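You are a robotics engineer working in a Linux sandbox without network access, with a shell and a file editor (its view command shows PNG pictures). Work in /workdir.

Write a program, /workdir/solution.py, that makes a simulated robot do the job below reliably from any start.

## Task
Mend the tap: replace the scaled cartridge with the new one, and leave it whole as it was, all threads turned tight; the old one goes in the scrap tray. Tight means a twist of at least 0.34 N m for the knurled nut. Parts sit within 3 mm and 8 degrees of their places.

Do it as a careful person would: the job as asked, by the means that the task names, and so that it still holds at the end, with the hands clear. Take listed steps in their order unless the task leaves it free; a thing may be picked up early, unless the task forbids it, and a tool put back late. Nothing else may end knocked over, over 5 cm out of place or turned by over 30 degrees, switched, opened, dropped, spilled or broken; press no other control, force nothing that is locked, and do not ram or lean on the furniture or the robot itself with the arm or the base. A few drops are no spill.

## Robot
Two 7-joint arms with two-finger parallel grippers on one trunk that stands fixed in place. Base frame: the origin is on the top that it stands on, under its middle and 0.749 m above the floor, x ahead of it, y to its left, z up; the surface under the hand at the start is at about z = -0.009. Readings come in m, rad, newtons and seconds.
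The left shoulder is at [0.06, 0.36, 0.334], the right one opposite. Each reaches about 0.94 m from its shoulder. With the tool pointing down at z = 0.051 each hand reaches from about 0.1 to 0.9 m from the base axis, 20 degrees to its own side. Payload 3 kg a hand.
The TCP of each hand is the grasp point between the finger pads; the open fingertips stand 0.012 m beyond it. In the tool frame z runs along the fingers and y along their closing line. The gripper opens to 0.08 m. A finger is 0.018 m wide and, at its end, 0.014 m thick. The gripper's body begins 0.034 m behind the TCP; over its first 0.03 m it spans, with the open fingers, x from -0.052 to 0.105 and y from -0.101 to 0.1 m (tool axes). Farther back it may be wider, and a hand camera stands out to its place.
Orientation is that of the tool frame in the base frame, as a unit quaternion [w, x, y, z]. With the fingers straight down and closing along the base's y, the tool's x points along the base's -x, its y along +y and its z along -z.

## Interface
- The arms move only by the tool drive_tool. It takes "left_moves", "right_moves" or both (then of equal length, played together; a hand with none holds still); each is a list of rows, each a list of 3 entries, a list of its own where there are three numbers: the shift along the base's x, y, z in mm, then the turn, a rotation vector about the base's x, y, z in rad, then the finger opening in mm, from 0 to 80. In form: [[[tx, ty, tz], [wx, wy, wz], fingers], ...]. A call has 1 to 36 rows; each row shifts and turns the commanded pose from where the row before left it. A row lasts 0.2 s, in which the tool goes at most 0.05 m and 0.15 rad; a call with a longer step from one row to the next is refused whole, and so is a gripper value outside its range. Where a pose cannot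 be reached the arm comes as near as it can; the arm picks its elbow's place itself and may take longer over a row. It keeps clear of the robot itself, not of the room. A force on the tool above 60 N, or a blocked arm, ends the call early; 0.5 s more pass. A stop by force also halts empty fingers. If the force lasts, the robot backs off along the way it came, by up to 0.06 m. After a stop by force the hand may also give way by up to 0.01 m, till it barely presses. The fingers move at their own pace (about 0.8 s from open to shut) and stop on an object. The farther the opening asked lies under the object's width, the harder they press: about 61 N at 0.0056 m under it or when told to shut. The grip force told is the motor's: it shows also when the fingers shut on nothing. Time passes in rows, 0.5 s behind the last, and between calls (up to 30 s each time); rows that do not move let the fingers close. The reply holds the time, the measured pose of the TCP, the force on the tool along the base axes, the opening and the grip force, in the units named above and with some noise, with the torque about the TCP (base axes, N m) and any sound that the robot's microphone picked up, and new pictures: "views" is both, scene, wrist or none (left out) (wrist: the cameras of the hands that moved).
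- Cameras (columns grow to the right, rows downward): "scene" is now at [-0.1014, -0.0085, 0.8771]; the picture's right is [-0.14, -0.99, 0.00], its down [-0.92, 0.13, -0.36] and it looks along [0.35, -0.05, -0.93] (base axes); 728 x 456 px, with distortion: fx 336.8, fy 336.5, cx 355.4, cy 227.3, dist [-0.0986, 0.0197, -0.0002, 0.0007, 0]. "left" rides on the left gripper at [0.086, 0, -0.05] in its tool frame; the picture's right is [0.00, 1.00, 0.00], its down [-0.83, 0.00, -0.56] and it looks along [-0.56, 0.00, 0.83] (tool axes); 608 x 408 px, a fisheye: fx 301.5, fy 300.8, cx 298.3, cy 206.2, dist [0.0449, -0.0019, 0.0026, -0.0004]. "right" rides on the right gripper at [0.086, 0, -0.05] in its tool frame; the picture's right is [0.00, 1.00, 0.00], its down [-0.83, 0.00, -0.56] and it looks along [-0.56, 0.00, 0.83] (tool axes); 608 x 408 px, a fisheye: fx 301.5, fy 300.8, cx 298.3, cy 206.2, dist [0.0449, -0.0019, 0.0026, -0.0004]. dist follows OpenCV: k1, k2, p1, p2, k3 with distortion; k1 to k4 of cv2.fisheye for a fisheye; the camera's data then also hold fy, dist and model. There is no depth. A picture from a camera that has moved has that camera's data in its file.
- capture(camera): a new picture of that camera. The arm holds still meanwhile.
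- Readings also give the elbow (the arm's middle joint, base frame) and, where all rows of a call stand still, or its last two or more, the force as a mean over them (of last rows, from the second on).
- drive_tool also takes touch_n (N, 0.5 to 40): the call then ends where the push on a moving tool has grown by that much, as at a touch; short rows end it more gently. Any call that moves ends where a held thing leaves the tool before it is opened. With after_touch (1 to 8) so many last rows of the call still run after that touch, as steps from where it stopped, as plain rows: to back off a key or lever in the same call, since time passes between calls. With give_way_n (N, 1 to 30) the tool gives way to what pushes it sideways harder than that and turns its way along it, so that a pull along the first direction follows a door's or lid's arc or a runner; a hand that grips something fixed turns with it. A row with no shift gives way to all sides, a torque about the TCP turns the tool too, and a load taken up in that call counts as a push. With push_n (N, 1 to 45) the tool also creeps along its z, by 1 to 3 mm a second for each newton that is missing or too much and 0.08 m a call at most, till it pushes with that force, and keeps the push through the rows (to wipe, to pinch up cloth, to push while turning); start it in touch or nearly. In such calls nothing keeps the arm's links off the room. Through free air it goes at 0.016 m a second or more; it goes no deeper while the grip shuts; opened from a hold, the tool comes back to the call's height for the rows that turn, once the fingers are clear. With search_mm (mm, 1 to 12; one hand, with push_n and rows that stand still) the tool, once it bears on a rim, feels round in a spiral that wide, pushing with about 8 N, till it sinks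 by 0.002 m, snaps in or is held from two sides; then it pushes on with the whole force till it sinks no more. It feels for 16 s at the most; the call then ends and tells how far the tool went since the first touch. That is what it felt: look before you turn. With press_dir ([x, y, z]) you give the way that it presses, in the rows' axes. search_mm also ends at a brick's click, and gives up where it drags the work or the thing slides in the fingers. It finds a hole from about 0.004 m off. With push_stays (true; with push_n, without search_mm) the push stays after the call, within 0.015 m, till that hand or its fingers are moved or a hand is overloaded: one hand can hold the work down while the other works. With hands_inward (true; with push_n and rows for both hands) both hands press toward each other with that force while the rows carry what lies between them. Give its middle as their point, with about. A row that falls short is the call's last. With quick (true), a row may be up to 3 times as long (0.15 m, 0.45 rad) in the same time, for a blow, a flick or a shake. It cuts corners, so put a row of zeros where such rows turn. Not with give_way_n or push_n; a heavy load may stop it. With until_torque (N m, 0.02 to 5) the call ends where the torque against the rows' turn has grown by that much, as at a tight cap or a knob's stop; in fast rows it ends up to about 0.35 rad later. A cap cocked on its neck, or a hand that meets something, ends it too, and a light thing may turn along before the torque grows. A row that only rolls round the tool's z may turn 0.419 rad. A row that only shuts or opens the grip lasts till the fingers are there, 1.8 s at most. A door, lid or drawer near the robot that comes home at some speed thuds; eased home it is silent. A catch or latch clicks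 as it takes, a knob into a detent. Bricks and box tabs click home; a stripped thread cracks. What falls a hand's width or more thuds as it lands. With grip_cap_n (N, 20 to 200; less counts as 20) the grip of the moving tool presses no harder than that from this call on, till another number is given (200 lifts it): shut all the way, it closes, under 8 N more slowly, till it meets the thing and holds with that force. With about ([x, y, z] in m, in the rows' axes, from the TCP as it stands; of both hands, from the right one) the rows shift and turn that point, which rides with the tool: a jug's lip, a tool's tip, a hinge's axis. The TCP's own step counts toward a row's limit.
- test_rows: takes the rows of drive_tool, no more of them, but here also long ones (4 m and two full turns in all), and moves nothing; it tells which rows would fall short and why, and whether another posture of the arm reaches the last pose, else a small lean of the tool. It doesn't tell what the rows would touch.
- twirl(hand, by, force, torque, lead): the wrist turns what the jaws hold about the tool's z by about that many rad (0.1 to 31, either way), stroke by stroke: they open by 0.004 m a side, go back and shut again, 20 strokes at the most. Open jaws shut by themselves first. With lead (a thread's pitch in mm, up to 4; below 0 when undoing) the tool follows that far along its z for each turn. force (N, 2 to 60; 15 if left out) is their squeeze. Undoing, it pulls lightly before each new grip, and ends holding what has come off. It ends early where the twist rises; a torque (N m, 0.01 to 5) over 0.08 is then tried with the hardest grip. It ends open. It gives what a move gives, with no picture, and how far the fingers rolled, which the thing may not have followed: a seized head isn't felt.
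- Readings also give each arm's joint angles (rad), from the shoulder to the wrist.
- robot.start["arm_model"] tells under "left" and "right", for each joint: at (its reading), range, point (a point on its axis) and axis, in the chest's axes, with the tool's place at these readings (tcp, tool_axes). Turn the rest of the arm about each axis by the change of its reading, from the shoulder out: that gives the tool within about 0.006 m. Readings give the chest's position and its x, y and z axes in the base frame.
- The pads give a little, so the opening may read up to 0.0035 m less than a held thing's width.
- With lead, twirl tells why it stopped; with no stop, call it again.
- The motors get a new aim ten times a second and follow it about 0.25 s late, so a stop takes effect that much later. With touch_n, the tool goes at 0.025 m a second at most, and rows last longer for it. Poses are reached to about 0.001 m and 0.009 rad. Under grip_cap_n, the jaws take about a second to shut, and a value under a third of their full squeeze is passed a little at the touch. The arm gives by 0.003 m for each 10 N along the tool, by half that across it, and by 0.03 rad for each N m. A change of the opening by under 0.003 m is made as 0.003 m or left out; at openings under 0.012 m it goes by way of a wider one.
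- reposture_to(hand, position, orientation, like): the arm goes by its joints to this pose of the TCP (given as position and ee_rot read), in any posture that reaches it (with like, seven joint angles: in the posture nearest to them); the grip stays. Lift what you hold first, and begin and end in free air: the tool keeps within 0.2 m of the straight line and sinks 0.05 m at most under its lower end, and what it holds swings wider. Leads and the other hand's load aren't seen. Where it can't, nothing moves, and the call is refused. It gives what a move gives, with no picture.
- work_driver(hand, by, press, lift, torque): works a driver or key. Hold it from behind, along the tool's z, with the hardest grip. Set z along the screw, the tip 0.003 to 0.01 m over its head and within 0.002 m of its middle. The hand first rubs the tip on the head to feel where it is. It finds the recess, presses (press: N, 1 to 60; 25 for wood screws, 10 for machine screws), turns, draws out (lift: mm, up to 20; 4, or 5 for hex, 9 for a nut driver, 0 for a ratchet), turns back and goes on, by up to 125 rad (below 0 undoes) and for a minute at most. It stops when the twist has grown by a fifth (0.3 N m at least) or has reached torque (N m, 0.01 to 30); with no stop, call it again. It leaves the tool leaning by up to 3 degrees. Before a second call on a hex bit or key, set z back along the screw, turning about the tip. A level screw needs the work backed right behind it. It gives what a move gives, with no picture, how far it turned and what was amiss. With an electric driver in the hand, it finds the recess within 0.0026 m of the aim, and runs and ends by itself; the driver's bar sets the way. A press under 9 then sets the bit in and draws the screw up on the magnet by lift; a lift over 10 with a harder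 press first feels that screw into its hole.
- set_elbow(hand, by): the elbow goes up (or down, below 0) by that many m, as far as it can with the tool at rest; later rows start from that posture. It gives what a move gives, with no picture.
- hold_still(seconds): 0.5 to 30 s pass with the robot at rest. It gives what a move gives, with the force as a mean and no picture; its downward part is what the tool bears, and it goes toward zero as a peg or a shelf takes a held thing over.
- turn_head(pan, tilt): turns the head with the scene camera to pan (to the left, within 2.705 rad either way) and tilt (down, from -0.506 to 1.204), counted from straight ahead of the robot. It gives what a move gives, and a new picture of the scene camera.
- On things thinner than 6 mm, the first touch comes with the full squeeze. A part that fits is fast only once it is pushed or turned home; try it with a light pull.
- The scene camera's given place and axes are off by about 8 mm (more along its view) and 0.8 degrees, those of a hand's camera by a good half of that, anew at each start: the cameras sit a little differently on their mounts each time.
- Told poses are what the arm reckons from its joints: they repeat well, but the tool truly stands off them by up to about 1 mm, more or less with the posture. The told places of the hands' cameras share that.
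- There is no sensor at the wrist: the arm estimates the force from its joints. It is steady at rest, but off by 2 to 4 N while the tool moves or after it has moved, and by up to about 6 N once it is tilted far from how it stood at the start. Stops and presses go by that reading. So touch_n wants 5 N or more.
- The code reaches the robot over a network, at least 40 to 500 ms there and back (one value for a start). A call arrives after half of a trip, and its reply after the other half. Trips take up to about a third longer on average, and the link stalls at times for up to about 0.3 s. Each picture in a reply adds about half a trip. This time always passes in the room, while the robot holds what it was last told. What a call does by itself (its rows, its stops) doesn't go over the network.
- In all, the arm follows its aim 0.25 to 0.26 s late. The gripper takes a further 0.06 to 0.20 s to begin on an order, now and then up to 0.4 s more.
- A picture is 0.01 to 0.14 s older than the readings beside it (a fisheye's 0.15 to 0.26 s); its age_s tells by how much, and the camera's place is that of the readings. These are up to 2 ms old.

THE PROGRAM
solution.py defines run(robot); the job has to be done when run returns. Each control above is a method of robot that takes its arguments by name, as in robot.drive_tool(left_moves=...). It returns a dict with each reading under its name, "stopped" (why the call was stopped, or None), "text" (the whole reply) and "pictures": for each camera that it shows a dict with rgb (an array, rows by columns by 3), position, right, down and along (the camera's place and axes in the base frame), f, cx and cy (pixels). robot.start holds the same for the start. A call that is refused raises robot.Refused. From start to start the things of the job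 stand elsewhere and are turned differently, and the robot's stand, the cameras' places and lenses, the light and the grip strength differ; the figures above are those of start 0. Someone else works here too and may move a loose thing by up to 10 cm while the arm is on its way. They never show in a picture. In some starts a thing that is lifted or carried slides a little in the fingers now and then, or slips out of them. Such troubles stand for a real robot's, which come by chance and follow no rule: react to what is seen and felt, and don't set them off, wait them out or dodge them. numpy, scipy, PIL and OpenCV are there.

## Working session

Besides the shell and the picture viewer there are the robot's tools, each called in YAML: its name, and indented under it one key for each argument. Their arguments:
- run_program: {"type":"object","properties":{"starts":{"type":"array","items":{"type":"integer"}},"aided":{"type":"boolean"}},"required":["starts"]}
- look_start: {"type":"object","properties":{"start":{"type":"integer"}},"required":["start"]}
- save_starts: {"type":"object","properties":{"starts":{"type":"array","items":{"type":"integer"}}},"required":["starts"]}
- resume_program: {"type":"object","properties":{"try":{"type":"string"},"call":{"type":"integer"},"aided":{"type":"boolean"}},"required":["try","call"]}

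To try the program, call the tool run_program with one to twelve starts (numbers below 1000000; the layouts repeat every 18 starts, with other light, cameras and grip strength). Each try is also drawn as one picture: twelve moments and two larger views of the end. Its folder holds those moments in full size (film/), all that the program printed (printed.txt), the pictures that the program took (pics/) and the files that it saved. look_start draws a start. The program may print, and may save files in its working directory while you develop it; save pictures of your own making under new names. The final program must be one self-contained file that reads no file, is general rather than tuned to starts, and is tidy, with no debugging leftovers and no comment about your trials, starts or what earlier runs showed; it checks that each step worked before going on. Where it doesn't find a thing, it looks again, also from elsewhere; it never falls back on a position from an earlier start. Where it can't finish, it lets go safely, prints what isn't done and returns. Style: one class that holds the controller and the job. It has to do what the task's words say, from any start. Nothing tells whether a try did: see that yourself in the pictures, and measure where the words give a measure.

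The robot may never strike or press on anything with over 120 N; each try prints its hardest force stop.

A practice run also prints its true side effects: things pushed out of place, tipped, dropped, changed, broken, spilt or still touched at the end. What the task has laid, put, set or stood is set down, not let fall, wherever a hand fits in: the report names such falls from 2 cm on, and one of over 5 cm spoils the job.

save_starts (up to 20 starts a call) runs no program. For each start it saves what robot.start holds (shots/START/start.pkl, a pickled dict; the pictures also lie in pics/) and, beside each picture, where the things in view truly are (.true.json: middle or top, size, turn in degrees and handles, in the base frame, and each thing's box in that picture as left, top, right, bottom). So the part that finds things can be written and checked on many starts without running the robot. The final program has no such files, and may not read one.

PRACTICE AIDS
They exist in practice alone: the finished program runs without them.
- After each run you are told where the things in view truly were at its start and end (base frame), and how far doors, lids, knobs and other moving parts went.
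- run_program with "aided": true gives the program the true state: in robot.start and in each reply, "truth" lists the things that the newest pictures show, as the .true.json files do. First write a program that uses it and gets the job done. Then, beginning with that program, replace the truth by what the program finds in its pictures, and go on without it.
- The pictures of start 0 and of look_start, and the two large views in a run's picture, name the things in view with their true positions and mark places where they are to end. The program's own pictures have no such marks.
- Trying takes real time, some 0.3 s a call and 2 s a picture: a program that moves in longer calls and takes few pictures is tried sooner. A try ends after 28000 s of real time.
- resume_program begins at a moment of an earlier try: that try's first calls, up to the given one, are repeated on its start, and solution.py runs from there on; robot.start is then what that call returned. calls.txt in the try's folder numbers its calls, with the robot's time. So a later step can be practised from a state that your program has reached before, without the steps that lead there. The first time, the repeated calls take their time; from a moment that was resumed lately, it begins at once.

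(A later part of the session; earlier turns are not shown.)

```bash
cd /workdir && ls && cat mk && wc -l src/*.py && cat src/a_geom.py src/b_things.py
```

```text
build
dev
mk
pics
runs
shots
solution.py
src
src_v1
start0
#!/bin/bash
# mk [final | extra.py]
cd /workdir; cat src/*.py > build/plain.py
if [ "$1" = final ]; then cp build/plain.py solution.py; else cat build/plain.py dev/wrap.py $1 > solution.py; fi
python3 -c "import ast;ast.parse(open('solution.py').read())" && wc -l build/plain.py
  220 src/a_geom.py
  102 src/b_things.py
  291 src/c_see.py
   48 src/d_paths.py
  715 src/e_job.py
 1376 total
"""Mends a mixer tap: takes it apart, changes the cartridge and builds it up again.

Lengths are in mm and angles in rad. A pose is a 4 x 4 matrix. Shapes are given
at nominal size, with z up from the part's foot; the true size is measured.
"""
import itertools
from types import SimpleNamespace as Record

import cv2
import numpy as np
from scipy.spatial.transform import Rotation

UP = np.array([0.0, 0.0, 1.0])


# ---------------------------------------------------------------- poses

def pose(shift=(0, 0, 0), turn=(0, 0, 0)):
    matrix = np.eye(4)
    matrix[:3, :3] = cv2.Rodrigues(np.array(turn, float))[0]
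    matrix[:3, 3] = shift
    return matrix


def inverse(matrix):
    result = np.eye(4)
    result[:3, :3] = matrix[:3, :3].T
    result[:3, 3] = -matrix[:3, 3] @ matrix[:3, :3]
    return result


def apply(matrix, points):
    return np.asarray(points, float) @ matrix[:3, :3].T + matrix[:3, 3]


def shifted(matrix, shift):
    return pose(shift) @ matrix


def raised(matrix, height):
    return shifted(matrix, (0, 0, height))


def turned(matrix, turn, about=None):
    """The pose turned by a rotation vector in base axes, about a point or its own origin."""
    about = matrix[:3, 3] if about is None else np.asarray(about, float)
    return pose(about, turn) @ pose(-about) @ matrix


def turn_between(first, second):
    return Rotation.from_matrix(second[:3, :3] @ first[:3, :3].T).as_rotvec()


def unit(vectors):
    return vectors / np.maximum(np.linalg.norm(vectors, axis=-1, keepdims=True), 1e-9)


def grid(*axes):
    return np.stack(np.meshgrid(*axes, indexing="ij"), -1)


def wrapped(angle, period=2 * np.pi):
    return (angle + period / 2) % period - period / 2


def yaw_of(matrix):
    return np.arctan2(matrix[1, 0], matrix[0, 0])


def lean_of(matrix):
    return np.arccos(np.clip(matrix[2, 2], -1, 1))


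def apart(first, second):
    return np.linalg.norm(first[:3, 3] - second[:3, 3])


def aside(point, matrix):
    """How far a point lies from the vertical through a pose."""
    return np.hypot(*(point[:2] - matrix[:2, 3]))


def tool_pose(point, heading, pitch=0.0):
    """Fingers down with the camera facing along heading; pitch above 0 lifts the camera's side."""
    return pose(point, (0, 0, heading)) @ pose(turn=(0, np.pi + pitch, 0))


def heading_of(tool):
    return np.arctan2(-tool[0, 1], tool[1, 1])


# ---------------------------------------------------------------- shapes

def cone(z0, z1, r0, r1=None, bore=0.0, lines="side low high", at=(0, 0)):
    """A round solid; lines names those of its edges that show in a picture."""
    return Record(round=True, z0=z0, z1=z1, r0=r0, r1=r0 if r1 is None else r1, bore=bore,
                  lines=lines, frame=pose((*at, 0)))


def block(x, y, z, lines="side low high", taper=0.0, frame=None):
    """A box over three ranges, whose top may be narrower by taper on each side."""
    low, high = np.array([x, y, z], float).T
    return Record(round=False, low=low, high=high, taper=taper, lines=lines,
                  frame=pose() if frame is None else frame)


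def scaled(shape, scale):
    result = []
    for solid in shape:
        lengths = {name: value * scale for name, value in vars(solid).items() if name not in ("round", "lines", "frame")}
        frame = shifted(solid.frame, (scale - 1) * solid.frame[:3, 3])
        result.append(Record(round=solid.round, lines=solid.lines, frame=frame, **lengths))
    return result


def placed(shape, matrix):
    return [Record(**{**vars(solid), "frame": matrix @ solid.frame}) for solid in shape]


def distance(shape, points):
    """About how far the points lie outside of the shape (below 0: inside)."""
    nearest = np.full(points.shape[:-1], np.inf)
    for solid in shape:
        local = apply(inverse(solid.frame), points)
        if solid.round:
            radius, z = np.hypot(local[..., 0], local[..., 1]), local[..., 2]
            slope = (solid.r1 - solid.r0) / (solid.z1 - solid.z0)
            wall = (radius - solid.r0 - slope * (z - solid.z0)) / np.hypot(1, slope)
            across = np.maximum(radius - max(solid.r0, solid.r1), solid.bore - radius if solid.bore else -np.inf)
            beyond = np.stack([across, np.maximum(solid.z0 - z, z - solid.z1)], -1)
        else:
            wall = -np.inf
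            beyond = np.maximum(solid.low - local, local - solid.high)
            if solid.taper:
                share = (local[..., 2:] - solid.low[2]) / (solid.high[2] - solid.low[2])
                beyond[..., :2] += solid.taper * np.clip(share, 0, 1)
        gap = np.linalg.norm(np.maximum(beyond, 0), axis=-1) + np.minimum(beyond.max(-1), 0)
        nearest = np.minimum(nearest, np.maximum(gap, wall))
    return nearest


def segment(start, end, count):
    share = (np.arange(count)[:, None] + 0.75) / (count + 0.5)
    start, end = np.asarray(start, float), np.asarray(end, float)
    return start + share * (end - start), np.tile(unit(end - start), (count, 1))


def circle(radius, z, count):
    angle = (np.arange(count) + 0.5) * 2 * np.pi / count
    cos, sin = np.cos(angle), np.sin(angle)
    return np.c_[radius * cos, radius * sin, np.full(count, z)], np.c_[-sin, cos, np.zeros(count)]


def corners(solid, count=24):
    """The lower and the upper rim of a solid, in its own frame."""
    if solid.round:
        return circle(solid.r0, solid.z0, count)[0], circle(solid.r1, solid.z1, count)[0]
    (x0, y0, z0), (x1, y1, z1), t = solid.low, solid.high, solid.taper
    return (np.array([[x0, y0, z0], [x1, y0, z0], [x1, y1, z0], [x0, y1, z0]]),
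            np.array([[x0 + t, y0 + t, z1], [x1 - t, y0 + t, z1], [x1 - t, y1 - t, z1], [x0 + t, y1 - t, z1]]))


def skin(shape, spacing=9.0):
    """Points spread over the shape's surface."""
    points = []
    for solid in shape:
        if solid.round:
            levels = np.linspace((solid.r0, solid.z0), (solid.r1, solid.z1), 2 + int((solid.z1 - solid.z0) / spacing))
            local = np.concatenate([circle(r, z, 4 + int(6 * r / spacing))[0] for r, z in levels])
        else:
            local = grid(*(np.linspace(a, b, 2 + int((b - a) / spacing)) for a, b in zip(solid.low, solid.high)))
            local = local[((local == solid.low) | (local == solid.high)).any(-1)]
        points.append(apply(solid.frame, local))
    return np.concatenate(points)


def samples_on(length):
    return int(np.clip(length / 2.5, 2, 40))


def outline(shape, eye):
    """Points on the shape's edges and on its contour as seen from eye, with their tangents."""
    points, tangents = [], []
    for solid in shape:
        lines = []
        if solid.round:
            rims = (("low", solid.r0, solid.z0), ("high", solid.r1, solid.z1),
                    ("under", solid.bore, solid.z0), ("mouth", solid.bore, solid.z1))
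            lines += [circle(r, z, 8 + samples_on(6 * r)) for name, r, z in rims if name in solid.lines]
            if "side" in solid.lines:
                x, y, z = apply(inverse(solid.frame), eye)
                slope = (solid.r1 - solid.r0) / (solid.z1 - solid.z0)
                reach = (solid.r0 + slope * (z - solid.z0)) / max(np.hypot(x, y), 1e-6)
                for side in (-1, 1) if abs(reach) < 1 else ():
                    angle = np.arctan2(y, x) + side * np.arccos(reach)
                    way = np.array([np.cos(angle), np.sin(angle)])
                    lines.append(segment([*(solid.r0 * way), solid.z0], [*(solid.r1 * way), solid.z1],
                                         samples_on(solid.z1 - solid.z0)))
        else:
            low, high = corners(solid)
            pairs = {"side": zip(low, high), "low": zip(low, np.roll(low, 1, 0)),
                     "high": zip(high, np.roll(high, 1, 0))}
            for name in solid.lines.split():
                lines += [segment(a, b, samples_on(np.linalg.norm(b - a))) for a, b in pairs[name]]
        points += [apply(solid.frame, line[0]) for line in lines]
        tangents += [line[1] @ solid.frame[:3, :3].T for line in lines]
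    return np.concatenate(points), np.concatenate(tangents)


def hidden(shape, points, eye):
    """Which of the points the shape hides from eye."""
    if not len(points):
        return np.zeros(0, bool)
    steps = np.cumsum(np.geomspace(0.9, 14, 48))[:, None]
    rays = points[:, None] + unit(eye - points)[:, None] * steps
    middle = rays.mean(0)
    span = np.linalg.norm(rays - middle, axis=-1).max()
    return distance([solid for solid in shape if distance([solid], middle).min() < span], rays).min(1) < -0.25


# ---------------------------------------------------------------- the things

BOARD = [block((-62.4, 82.1), (-53, 53), (0.5, 18.9)), block((-3, 23), (-75, 75), (0, 4), "")]
BODY = [cone(18.9, 93.2, 25.6, lines="side"), cone(93.2, 105.3, 20.15, bore=17.2, lines=""),
        block((20, 132.1), (-15.6, 15.6), (36, 56.6), "high", frame=pose(turn=(0, -0.185, 0)))]
CARTRIDGE = [cone(0.3, 8.7, 16.55), cone(8.7, 35.7, 16.55, lines="side high"), cone(35.7, 48.4, 11.5, lines="side high"),
             block((-4.92, 4.92), (-4.92, 4.92), (48.9, 74.1), "side low"),
             block((-4.92, 4.92), (-4.92, 4.92), (74.1, 77.4), "side high", taper=1.4),
             block((-3.35, 3.35), (-19.5, 19.5), (16.3, 23.8))]
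NUT = [cone(0, 23.5, 23.27, bore=20.3, lines="side low under"), cone(23.5, 27.15, 23.27, bore=11.9, lines="high mouth")]
RING = [cone(1.4, 7.7, 16.8, bore=11.6, lines="side low high mouth under")]
DOME = [cone(0, 30.7, 25.8, bore=23.8, lines="side low under"), cone(30.7, 35.5, 25.8, 24.6, 22, "side"),
        cone(35.5, 39.8, 24.6, 22.4, 13.1, "side"), cone(39.8, 43, 22.4, 19.5, 13.1, "side"),
        cone(43, 45.6, 19.5, 15.3, 13.1, "side mouth")]
LEVER = [cone(0, 22.5, 21.07, lines="side high"), cone(22.5, 25.5, 21.07, 14.9, lines="side"),
         cone(25.5, 27.5, 14.9, 5, lines=""),
         block((18, 90.3), (-9.7, 9.7), (16.6, 20.8), "low high", frame=pose(turn=(0, -0.128, 0)))]
WHOLE_TAP = BOARD + BODY + placed(DOME, pose(93.1 * UP)) + placed(LEVER, pose(140.6 * UP, (0, 0.03, 0)))
OPEN_TAP = (BOARD + BODY + placed(CARTRIDGE, pose(82.3 * UP)) + placed(NUT, pose(95.4 * UP))
            + placed(RING, pose(122.6 * UP)))
TRAY_RIM = [block((-62.5, 62.5), (-48, 48), (0, 27), "high")]
TRAY = [block((-66, 66), y, (0, 29)) for y in ((-51, -43), (43, 51))]
TRAY += [block(x, (-51, 51), (0, 29)) for x in ((-66, -57), (57, 66))]
TRAY_SPOTS = [(x, y, 4) for x in (0, 25, -25) for y in (0, 13, -13)]
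LEAFLET = [block((-12, 60), (-250, 250), (0, 370), frame=pose(turn=(0, 0.56, 0))),
           block((120, 230), (-250, 250), (0, 200))]
WALL = [block((0, 200), (-900, 900), (0, 900))]
ROBOT = [cone(0, 90, 58), block((-40, 65), (-30, 30), (60, 140)), *placed([cone(0, 500, 40)], pose(turn=(0, -0.1, 0))),
         block((-100, 150), (250, 470), (0, 15)), cone(0, 400, 85, at=(60, 360)),
         block((-100, 150), (-470, -250), (0, 15)), cone(0, 400, 85, at=(60, -360))]

STEM_TOP = 159.7
THREAD_PITCH = 1.5
THREAD_LENGTH = 5.0
TIGHT = 0.34

SHOULDER = np.array([60.0, -360.0, 334.0])
CAMERA_MOUNT = pose((86.2, 0.25, -50.65), (0, -0.5977, 0)) @ pose(turn=(0, 0, np.pi / 2))
FINGERTIP = 12.0
PALM = 34.5
HAND = [block((-31, 31), (-101, 101), (-100, -PALM)), block((31, 105), (-17, 17), (-90, -PALM)),
        block((-52, -31), (-25, 25), (-90, -PALM)), cone(-270, -100, 55)]
HAND_SKIN = skin(HAND, 14)


def fingers(opening):
    half = opening / 2
    one = [block((-9, 9), (half, half + 14), (-6, FINGERTIP)), block((-10, 10), (half + 8, half + 21), (-15, -6)),
           block((-11, 11), (half + 12, half + 30), (-PALM, -15))]
    return one + placed(one, pose(turn=(0, 0, np.pi)))


def pad_edges(opening):
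    """The edges of the dark finger pads that stand out in every picture of the hand's camera."""
    lines = (segment((9, 9, -4), (9, 9, 7), 8), segment((9, 2, 9.3), (9, 7, 9.3), 4),
             segment((-9, 2, -5.25), (-9, 6, -5.25), 4))
    points, tangents = (np.concatenate(column) for column in zip(*lines))
    points[:, 1] += opening / 2
    return np.r_[points, points * [1, -1, 1]], np.r_[tangents, tangents * [1, -1, 1]]


def parts_at(scale):
    """The loose parts at their true size.

    seat is the height of a part's foot in the tap, height that of the grip over
    its foot. rests are its poses on the ground: upright, lying, upside down.
    period is the turn after which it looks the same (0: any turn), spins are the
    hand's headings on it, seatings the turns in which it fits the tap, and
    twists the further turns to try there, one at each attempt.
    """
    def part(name, shape, seat, width, height, rests=1, squeeze=200, push=8, period=0, spins=range(0, 360, 20),
             seatings=(0,), twists=(0,)):
        shape = scaled(shape, scale)
        middle = skin(shape)[:, 2].max() / 2 * UP
        poses = [pose(), pose(shape[0].r0 * UP, (0, np.pi / 2, 0)) @ pose(-middle), pose(2 * middle, (0, np.pi, 0))]
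        return Record(name=name, shape=shape, seat=seat * scale, width=width * scale, height=height, middle=middle,
                      rests=poses[:rests], squeeze=squeeze, push=push, period=np.radians(period), spins=np.radians(spins),
                      seatings=np.radians(seatings), twists=itertools.cycle(np.radians(twists)))

    def under_palm(seat):
        return (STEM_TOP - seat) * scale - PALM + 1.2

    def cartridge(name):
        return part(name, CARTRIDGE, 82.3, 9.7, 48.5 * scale + FINGERTIP + 2.5, rests=2, push=10, period=180,
                    spins=(0, 90, 180, 270), seatings=(0, 180), twists=(0, 6, -6, 90))

    return (part("lever", LEVER, 140.6, 42.1, 15.5 * scale, push=12, period=360,
                 spins=(180, 150, 210, 0, 30, 330), twists=(-1, 3, -5)),
            part("dome cover", DOME, 93.1, 51.6, under_palm(93.1), rests=3, squeeze=20, push=16),
            part("stop ring", RING, 122.6, 32.8, FINGERTIP + 1.3, squeeze=20),
            part("knurled nut", NUT, 95.4, 46.5, under_palm(95.4 + THREAD_LENGTH), rests=3, seatings=range(0, 360, 20)),
            cartridge("old cartridge"), cartridge("new cartridge"))


def middle_of(part):
    return apply(part.pose, part.middle)


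def is_upright(part):
    return lean_of(part.pose) < np.pi / 4
```

```bash
cd /workdir && cat src/c_see.py src/d_paths.py
```

```text
# ---------------------------------------------------------------- pictures

MAP_STEP = 4.0
MAP = grid(np.arange(-100, 960, MAP_STEP), np.arange(-720, 660, MAP_STEP), [0.0])[:, :, 0]


def told_camera(picture):
    axes = np.stack([picture["right"], picture["down"], picture["along"]], 1)
    return pose(1000 * np.array(picture["position"]), Rotation.from_matrix(axes).as_rotvec())


def view_of(picture):
    """A picture as brightness, redness and blueness, on log scales so that shade leaves the last two alone."""
    smooth = cv2.GaussianBlur(np.asarray(picture["rgb"], np.float32), (0, 0), 0.7)
    red, green, blue = np.moveaxis(np.log(smooth + 25), -1, 0)
    usable = np.zeros(red.shape, np.float32)
    usable[4:-4, 4:-4] = 1
    if picture["model"] == "fisheye":
        rows, columns = np.indices(red.shape)
        usable *= np.hypot(columns - picture["cx"], rows - picture["cy"]) < 1.08 * picture["f"]
    return Record(lens=picture, camera=told_camera(picture), usable=usable, edge_maps=None,
                  tones=np.dstack([(red + green + blue) / 3, red - green, blue - green]))


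def project(view, points):
    """Pixels of points that are given in the camera's frame."""
    lens = view.lens
    x, y, z = np.moveaxis(points, -1, 0)
    k = lens["dist"]
    if lens["model"] == "fisheye":
        radius = np.maximum(np.hypot(x, y), 1e-9)
        angle = np.arctan2(radius, z)
        gain = angle * np.polyval([*k[::-1], 1], np.minimum(angle, 1.5) ** 2) / radius
        u, v = x * gain, y * gain
    else:
        x, y = x / np.maximum(z, 1), y / np.maximum(z, 1)
        square = x * x + y * y
        gain = np.polyval([k[4], k[1], k[0], 1], square)
        u = x * gain + 2 * k[2] * x * y + k[3] * (square + 2 * x * x)
        v = y * gain + 2 * k[3] * x * y + k[2] * (square + 2 * y * y)
    return np.stack([lens["f"] * u + lens["cx"], lens["fy"] * v + lens["cy"]], -1)


def pixels_of(view, points):
    return project(view, apply(inverse(view.camera), points))


def sample(image, pixels):
    flat = pixels.reshape(len(pixels), -1, 2).astype(np.float32)
    values = cv2.remap(image, flat, None, cv2.INTER_LINEAR, borderMode=cv2.BORDER_REPLICATE)
    return values.reshape(pixels.shape[:-1] + image.shape[2:])


def silhouette(view, shape, border):
    """The pixels that a shape in the base frame covers, with a border round them."""
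    mask = np.zeros(view.usable.shape, np.uint8)
    for solid in shape:
        points = apply(inverse(view.camera), np.concatenate([apply(solid.frame, np.linspace(*corners(solid), 9)).reshape(-1, 3),
                                                             skin([solid], 40)]))
        points = points[points[:, 2] > 0]
        if len(points):
            cv2.fillConvexPoly(mask, cv2.convexHull(np.clip(project(view, points), -3000, 3000).astype(np.int32)), 1)
    return cv2.dilate(mask, np.ones((2 * border + 1,) * 2, np.uint8)) > 0


def table_map(view, height):
    """The picture laid out on a level plane, with its colours told against that of the table."""
    pixels = pixels_of(view, MAP + height * UP)
    tones, seen = sample(view.tones, pixels), sample(view.usable, pixels) > 0.9
    middle = seen & (MAP[..., 0] > 60) & (MAP[..., 0] < 620) & (np.abs(MAP[..., 1]) < 450)
    known = tones[middle if middle.any() else ...].reshape(-1, 3)
    order = np.argsort(known[:, 1] - known[:, 2])
    light, red, blue = np.moveaxis(tones - np.median(known[order[:len(order) // 2]], 0), -1, 0)
    warmth = red - blue
    bare = seen & (np.abs(cv2.blur(warmth, (3, 3))) < 0.13) & (np.abs(light) < 0.5)
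    return Record(seen=seen, bare=bare, light=light, red=red * seen, warmth=warmth * seen)


def find_table(room):
    """The part of the map that the table covers, and the pose of the wall along its far edge."""
    _, labels, stats, _ = cv2.connectedComponentsWithStats((room > 12).astype(np.uint8))
    areas = stats[1:, cv2.CC_STAT_AREA]
    bare = np.isin(labels, 1 + np.flatnonzero(areas > 0.15 * areas.max()))
    top = cv2.fillConvexPoly(np.zeros(room.shape, np.uint8), cv2.convexHull(cv2.findNonZero(bare.astype(np.uint8))), 1)
    edges = []
    for yaw in np.radians(range(-35, 36)):
        depths = MAP[bare] @ [np.cos(yaw), np.sin(yaw), 0]
        edges.append((np.sum(depths > depths.max() - 15), pose(turn=yaw * UP) @ pose((depths.max() + 12, 0, 0))))
    return top, max(edges, key=lambda edge: edge[0])[1]


def best_stamp(patches, yaws):
    """Where on the table map the masks best fill their rectangles: (mask, x range, y range, weight) each."""
    size = int(max(np.hypot(np.abs(x).max(), np.abs(y).max()) for _, x, y, _ in patches) / MAP_STEP) + 1
    offsets = MAP_STEP * grid(np.arange(-size, size + 1), np.arange(-size, size + 1), [0])[:, :, 0]
    found = []
    for yaw in yaws:
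        u, v, _ = np.moveaxis(apply(pose(turn=(0, 0, -yaw)), offsets), -1, 0)
        score = 0
        for mask, x, y, weight in patches:
            kernel = ((u > x[0]) & (u < x[1]) & (v > y[0]) & (v < y[1])).astype(np.float32)
            score += weight * cv2.filter2D(mask.astype(np.float32), -1, kernel / kernel.sum(),
                                           borderType=cv2.BORDER_CONSTANT)
        found.append((score.max(), pose(MAP.reshape(-1, 3)[score.argmax()], (0, 0, yaw))))
    return max(found, key=lambda entry: entry[0])


def find_rectangle(mask, bare, half_length, half_width):
    """The pose of a rectangle of the mask with bare table round it, or None."""
    x, y = np.array([-half_length, half_length]), np.array([-half_width, half_width])
    outer = [-20, 20]
    score, place = best_stamp([(mask * 1.0 - 0.6 * bare, x, y, 1), (bare * 1.0 - 0.5 * mask, x + outer, y + outer, 1)],
                              np.radians(np.arange(0, 180, 3)))
    return place if score > 0.4 else None


def find_board(table):
    return find_rectangle((table.warmth > 0.36) & (table.red < 0.44), table.bare, 75, 55)


def find_tray(table):
    return find_rectangle(table.red > 0.44, table.bare, 63, 48)


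def find_leaflet(table):
    """The middle of the leaflet's lower edge, with x toward its back, or None."""
    paper = (table.warmth > 0.11) & (table.light > -0.15)
    score, place = best_stamp([(paper, (0, 60), (-215, 215), 1), (table.bare, (-30, 0), (-215, 215), 1),
                               (table.bare, (0, 40), (215, 290), 0.2), (table.bare, (0, 40), (-290, -215), 0.2)],
                              np.radians(np.arange(-50, 51, 2)))
    return place if score > 1.5 else None


def visible_edges(view, shape, place, covers=()):
    """Points and tangents, in the shape's frame, of those edges that the camera can see."""
    points, tangents = outline(shape, apply(inverse(place), view.camera[:3, 3]))
    there = apply(place, points)
    seen = sample(view.usable, pixels_of(view, there)) > 0.9
    seen[seen] = ~hidden(placed(shape, place) + list(covers), there[seen], view.camera[:3, 3])
    return points[seen], tangents[seen]


def traced(view, points, tangents):
    """Pixels and picture normals of edge points that are given in the camera's frame."""
    pixels = project(view, points)
    along = unit(project(view, points + 0.1 * tangents) - pixels)
    return pixels, along[:, ::-1] * [1, -1]


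def edge_maps(view):
    """For twelve directions: how clearly an edge with that normal runs by each pixel."""
    if view.edge_maps is None:
        tones = view.tones * np.float32([1, 1.5, 1.5])
        du, dv = cv2.Sobel(tones, -1, 1, 0) / 4, cv2.Sobel(tones, -1, 0, 1) / 4
        uu, uv, vv = (cv2.blur((a * b).sum(-1), (3, 3)) for a, b in ((du, du), (du, dv), (dv, dv)))
        faint = 0.04 ** 2 + 2 * np.percentile(uu + vv, 30)
        view.edge_maps = np.array([
            np.maximum(((uu - vv) * np.cos(angle) + 2 * uv * np.sin(angle)) / (uu + vv + faint), 0) ** 2 * view.usable
            for angle in np.arange(12) * np.pi / 6], np.float32)
    return view.edge_maps


def match(view, shape, places, ways, covers=()):
    """The best of the poses, each tried with shifts of up to the given vectors either way, and its score."""
    maps, best = edge_maps(view), (0.0, places[0])
    step = 2.5 * apart(view.camera, places[0]) / view.lens["f"]
    shares = grid(*(np.linspace(-1, 1, 2 * int(np.linalg.norm(way) / step) + 3) for way in ways))
    shifts = shares.reshape(-1, len(ways)) @ np.array(ways, float)
    for place in places:
        points, tangents = visible_edges(view, shape, place, covers)
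        if len(points) < 20:
            continue
        matrix = inverse(view.camera) @ place
        pixels, normals = traced(view, apply(matrix, points), tangents @ matrix[:3, :3].T)
        layer = np.rint(np.arctan2(normals[:, 1], normals[:, 0]) * 12 / np.pi).astype(int) % 12
        slopes = pixels_of(view, apply(place, points) + np.eye(3)[:, None]) - pixels
        moved = np.rint(pixels + np.tensordot(shifts, slopes, 1)).astype(int)
        columns, rows = np.moveaxis(np.clip(moved, 0, np.array(maps.shape[:0:-1]) - 1), -1, 0)
        scores = maps[layer, rows, columns].sum(1) / (len(points) + 15)
        if scores.max() > best[0]:
            best = scores.max(), shifted(place, shifts[scores.argmax()])
    return best


def clutter(view, known, area, height):
    """Points of the area where edges of all directions crowd outside of the known shape, the plainest first."""
    pixels, unknown = pixels_of(view, MAP + height * UP), ~silhouette(view, known, 4)
    layers = (sample(cv2.blur(layer * unknown, (5, 5)) * view.usable, pixels) for layer in edge_maps(view)[::3])
    crowd = np.min([cv2.GaussianBlur(layer, (0, 0), 14 / MAP_STEP) for layer in layers], 0) * area
    peaks = (crowd == cv2.dilate(crowd, np.ones((11, 11)))) & (crowd > 0.012)
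    return MAP[peaks][np.argsort(-crowd[peaks])]


def nearest_edges(view, pixels, normals, reach):
    """For each pixel: how far along its normal the likeliest edge lies, and how clear it is."""
    offsets = np.arange(-reach - 1.5, reach + 1.6, 0.5)
    along = np.array([-1.5, 0, 1.5])[:, None] * (normals[:, ::-1] * [1, -1])[:, None, None]
    tones = sample(view.tones, pixels[:, None, None] + offsets[:, None, None] * normals[:, None, None] + along).mean(2)
    strength = np.linalg.norm((tones[:, 4:] - tones[:, :-4]) * [1, 1.5, 1.5], axis=-1)
    before, middle, after = strength[:, :-2], strength[:, 1:-1], strength[:, 2:]
    merit = np.sqrt(middle) * np.exp(-0.5 * (offsets[3:-3] / (0.8 * reach)) ** 2)
    merit *= (middle >= before) & (middle > after)
    best = np.arange(len(pixels)), merit.argmax(1)
    a, b, c = before[best], middle[best], after[best]
    fine = np.clip(0.25 * (c - a) / np.maximum(2 * b - a - c, 1e-9), -0.25, 0.25)
    return offsets[3:-3][best[1]] + fine, (merit[best] > 0) * b ** 2 / (b ** 2 + 0.07 ** 2)


def fit_edges(edges, spread, reaches):
    """Finds the parameters that lay model edges on those of the pictures.

    edges(parameters) gives (view, points, tangents, placing) entries, where
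    placing(parameters) is the matrix from the points' frame to the camera's.
    spread tells how far from 0 each parameter is likely to be. Also gives the
    share of the points that found an edge.
    """
    spread = np.asarray(spread, float)
    x, support = np.zeros(len(spread)), []
    for reach in reaches:
        entries = [entry for entry in edges(x * spread) if len(entry[1])]
        for _ in range(3):
            normal, pull, support = np.eye(len(x)), -x, [0] * 10
            for view, points, tangents, placing in entries:
                matrix = placing(x * spread)
                pixels, normals = traced(view, apply(matrix, points), tangents @ matrix[:3, :3].T)
                miss, clear = nearest_edges(view, pixels, normals, reach)
                nudged = np.array([apply(placing((x + step) * spread), points) for step in 1e-3 * np.eye(len(x))])
                slopes = ((project(view, nudged) - pixels) * normals).sum(-1) / 1e-3
                weights = clear / (1 + (miss / (0.35 * reach)) ** 2)
                normal = normal + (slopes * weights) @ slopes.T
                pull = pull + (slopes * weights) @ miss
                support.extend(clear * (np.abs(miss) < 1))
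            x = x + np.linalg.solve(normal, pull)
    return x * spread, np.mean(support)


def fit_pose(views, shape, start, spread, covers=(), frame=None, reaches=(4, 2.5, 2)):
    """Refines a pose by shifts along and turns about the axes of frame; gives it with its support."""
    frame = pose(start[:3, 3]) if frame is None else frame

    def place(x):
        return frame @ pose(x[:3], x[3:]) @ inverse(frame) @ start

    def edges(x):
        return [(view, *visible_edges(view, shape, place(x), covers),
                 lambda x, view=view: inverse(view.camera) @ place(x)) for view in views]

    change, support = fit_edges(edges, spread, reaches)
    return place(change), support


def find_mount(view, opening):
    """The hand camera's mount, roughly: where it must sit to show the dark finger pads as it does."""
    shifts = grid(*[np.arange(-18, 18.1, 1.2)] * 3).reshape(-1, 1, 3)

    def brightness(*patches):
        points = np.concatenate([grid(*patch).reshape(-1, 3) for patch in patches]) + [0, opening / 2, 0]
        points = np.r_[points, points * [1, -1, 1]]
        return sample(view.tones[..., 0], project(view, apply(inverse(CAMERA_MOUNT), points - shifts)))

    pads = brightness(([9], [2, 7.5], [-3, 2, 8]), ([-8, 0], [2, 5], [-4.5]), ([-4], [0.5], [-2, 4]))
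    around = brightness(([9], [10.5, 12], [-2, 2, 7]), ([9], [2, 7], [11]), ([-10], [2, 5], [-6.5]), ([-7], [-2], [-2, 4]))
    contrast = np.minimum(around - pads.mean(1, keepdims=True), 0.5).mean(1) - pads.std(1)
    return shifted(CAMERA_MOUNT, shifts[contrast.argmax(), 0])


def calibrate(sightings, mount, site, scale, reaches):
    """Finds the hand camera's mount and the tap's place and size together.

    sightings pairs each view with the shape, in the tap's frame, that it shows.
    """
    def mounted(x):
        return mount @ pose(x[:3], x[3:6])

    def sited(x):
        return site @ pose(x[6:9], (0, 0, x[9]))

    def edges(x):
        entries = []
        for view, shape in sightings:
            view.camera = view.tool @ mounted(x)
            entries.append((view, *pad_edges(view.opening), lambda x: inverse(mounted(x))))
            entries.append((view, *visible_edges(view, scaled(shape, scale), sited(x)),
                            lambda x, view=view: inverse(view.tool @ mounted(x)) @ sited(x)
                            @ np.diag([1 + x[10]] * 3 + [1])))
        return entries

    change, support = fit_edges(edges, [2, 2, 2, 0.008, 0.008, 0.008, 5, 5, 5, 0.03, 0.03], reaches)
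    return mounted(change), sited(change), scale * (1 + change[10]), support


# ---------------------------------------------------------------- paths

def wrist_of(tool):
    """Where the right arm's wrist joint stands at this pose of the tool."""
    axis = tool[:3, 2]
    flange = tool[:3, 3] - 207 * axis
    inward = (SHOULDER - flange) * [1, 1, 0]
    return flange + 88 * unit(inward - axis * (inward @ axis))


def easy_heading(point):
    """The heading at which the right wrist is in the middle of its range."""
    return np.arctan2(point[1] - SHOULDER[1], point[0] - SHOULDER[0]) + np.pi / 4


def roll_of(tool):
    return wrapped(heading_of(tool) - easy_heading(wrist_of(tool)))


def within_reach(tool):
    return 190 < np.linalg.norm(wrist_of(tool) - SHOULDER) < 725 and abs(roll_of(tool)) < 2.7 and tool[2, 2] < -0.45


def line(start, end, step=35.0):
    """The poses of a straight move; the heading goes round the way that the wrist allows."""
    first, last = (easy_heading(wrist_of(tool)) + roll_of(tool) for tool in (start, end))
    level = turned(start, -first * UP)
    lean, shift = turn_between(level, turned(end, -last * UP)), end[:3, 3] - start[:3, 3]
    count = 1 + int(max(np.linalg.norm(shift) / step, (np.linalg.norm(lean) + abs(last - first)) / 0.145))
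    return [shifted(turned(turned(level, share * lean), (first + share * (last - first)) * UP), share * shift)
            for share in np.linspace(0, 1, count + 1)]


def path_through(poses):
    return [each for start, end in zip(poses, poses[1:]) if not np.allclose(start, end) for each in line(start, end)]


def rows_of(path, opening):
    return [[(end[:3, 3] - start[:3, 3]).tolist(), turn_between(start, end).tolist(), float(opening)]
            for start, end in zip(path, path[1:])]


def screw_rows(angle, rise, opening, step=0.4):
    """Rows that turn the tool about the vertical while it rises."""
    count = 1 + int(abs(angle) / step)
    return [[[0, 0, float(rise / count)], [0, 0, float(angle / count)], float(opening)]] * count
```

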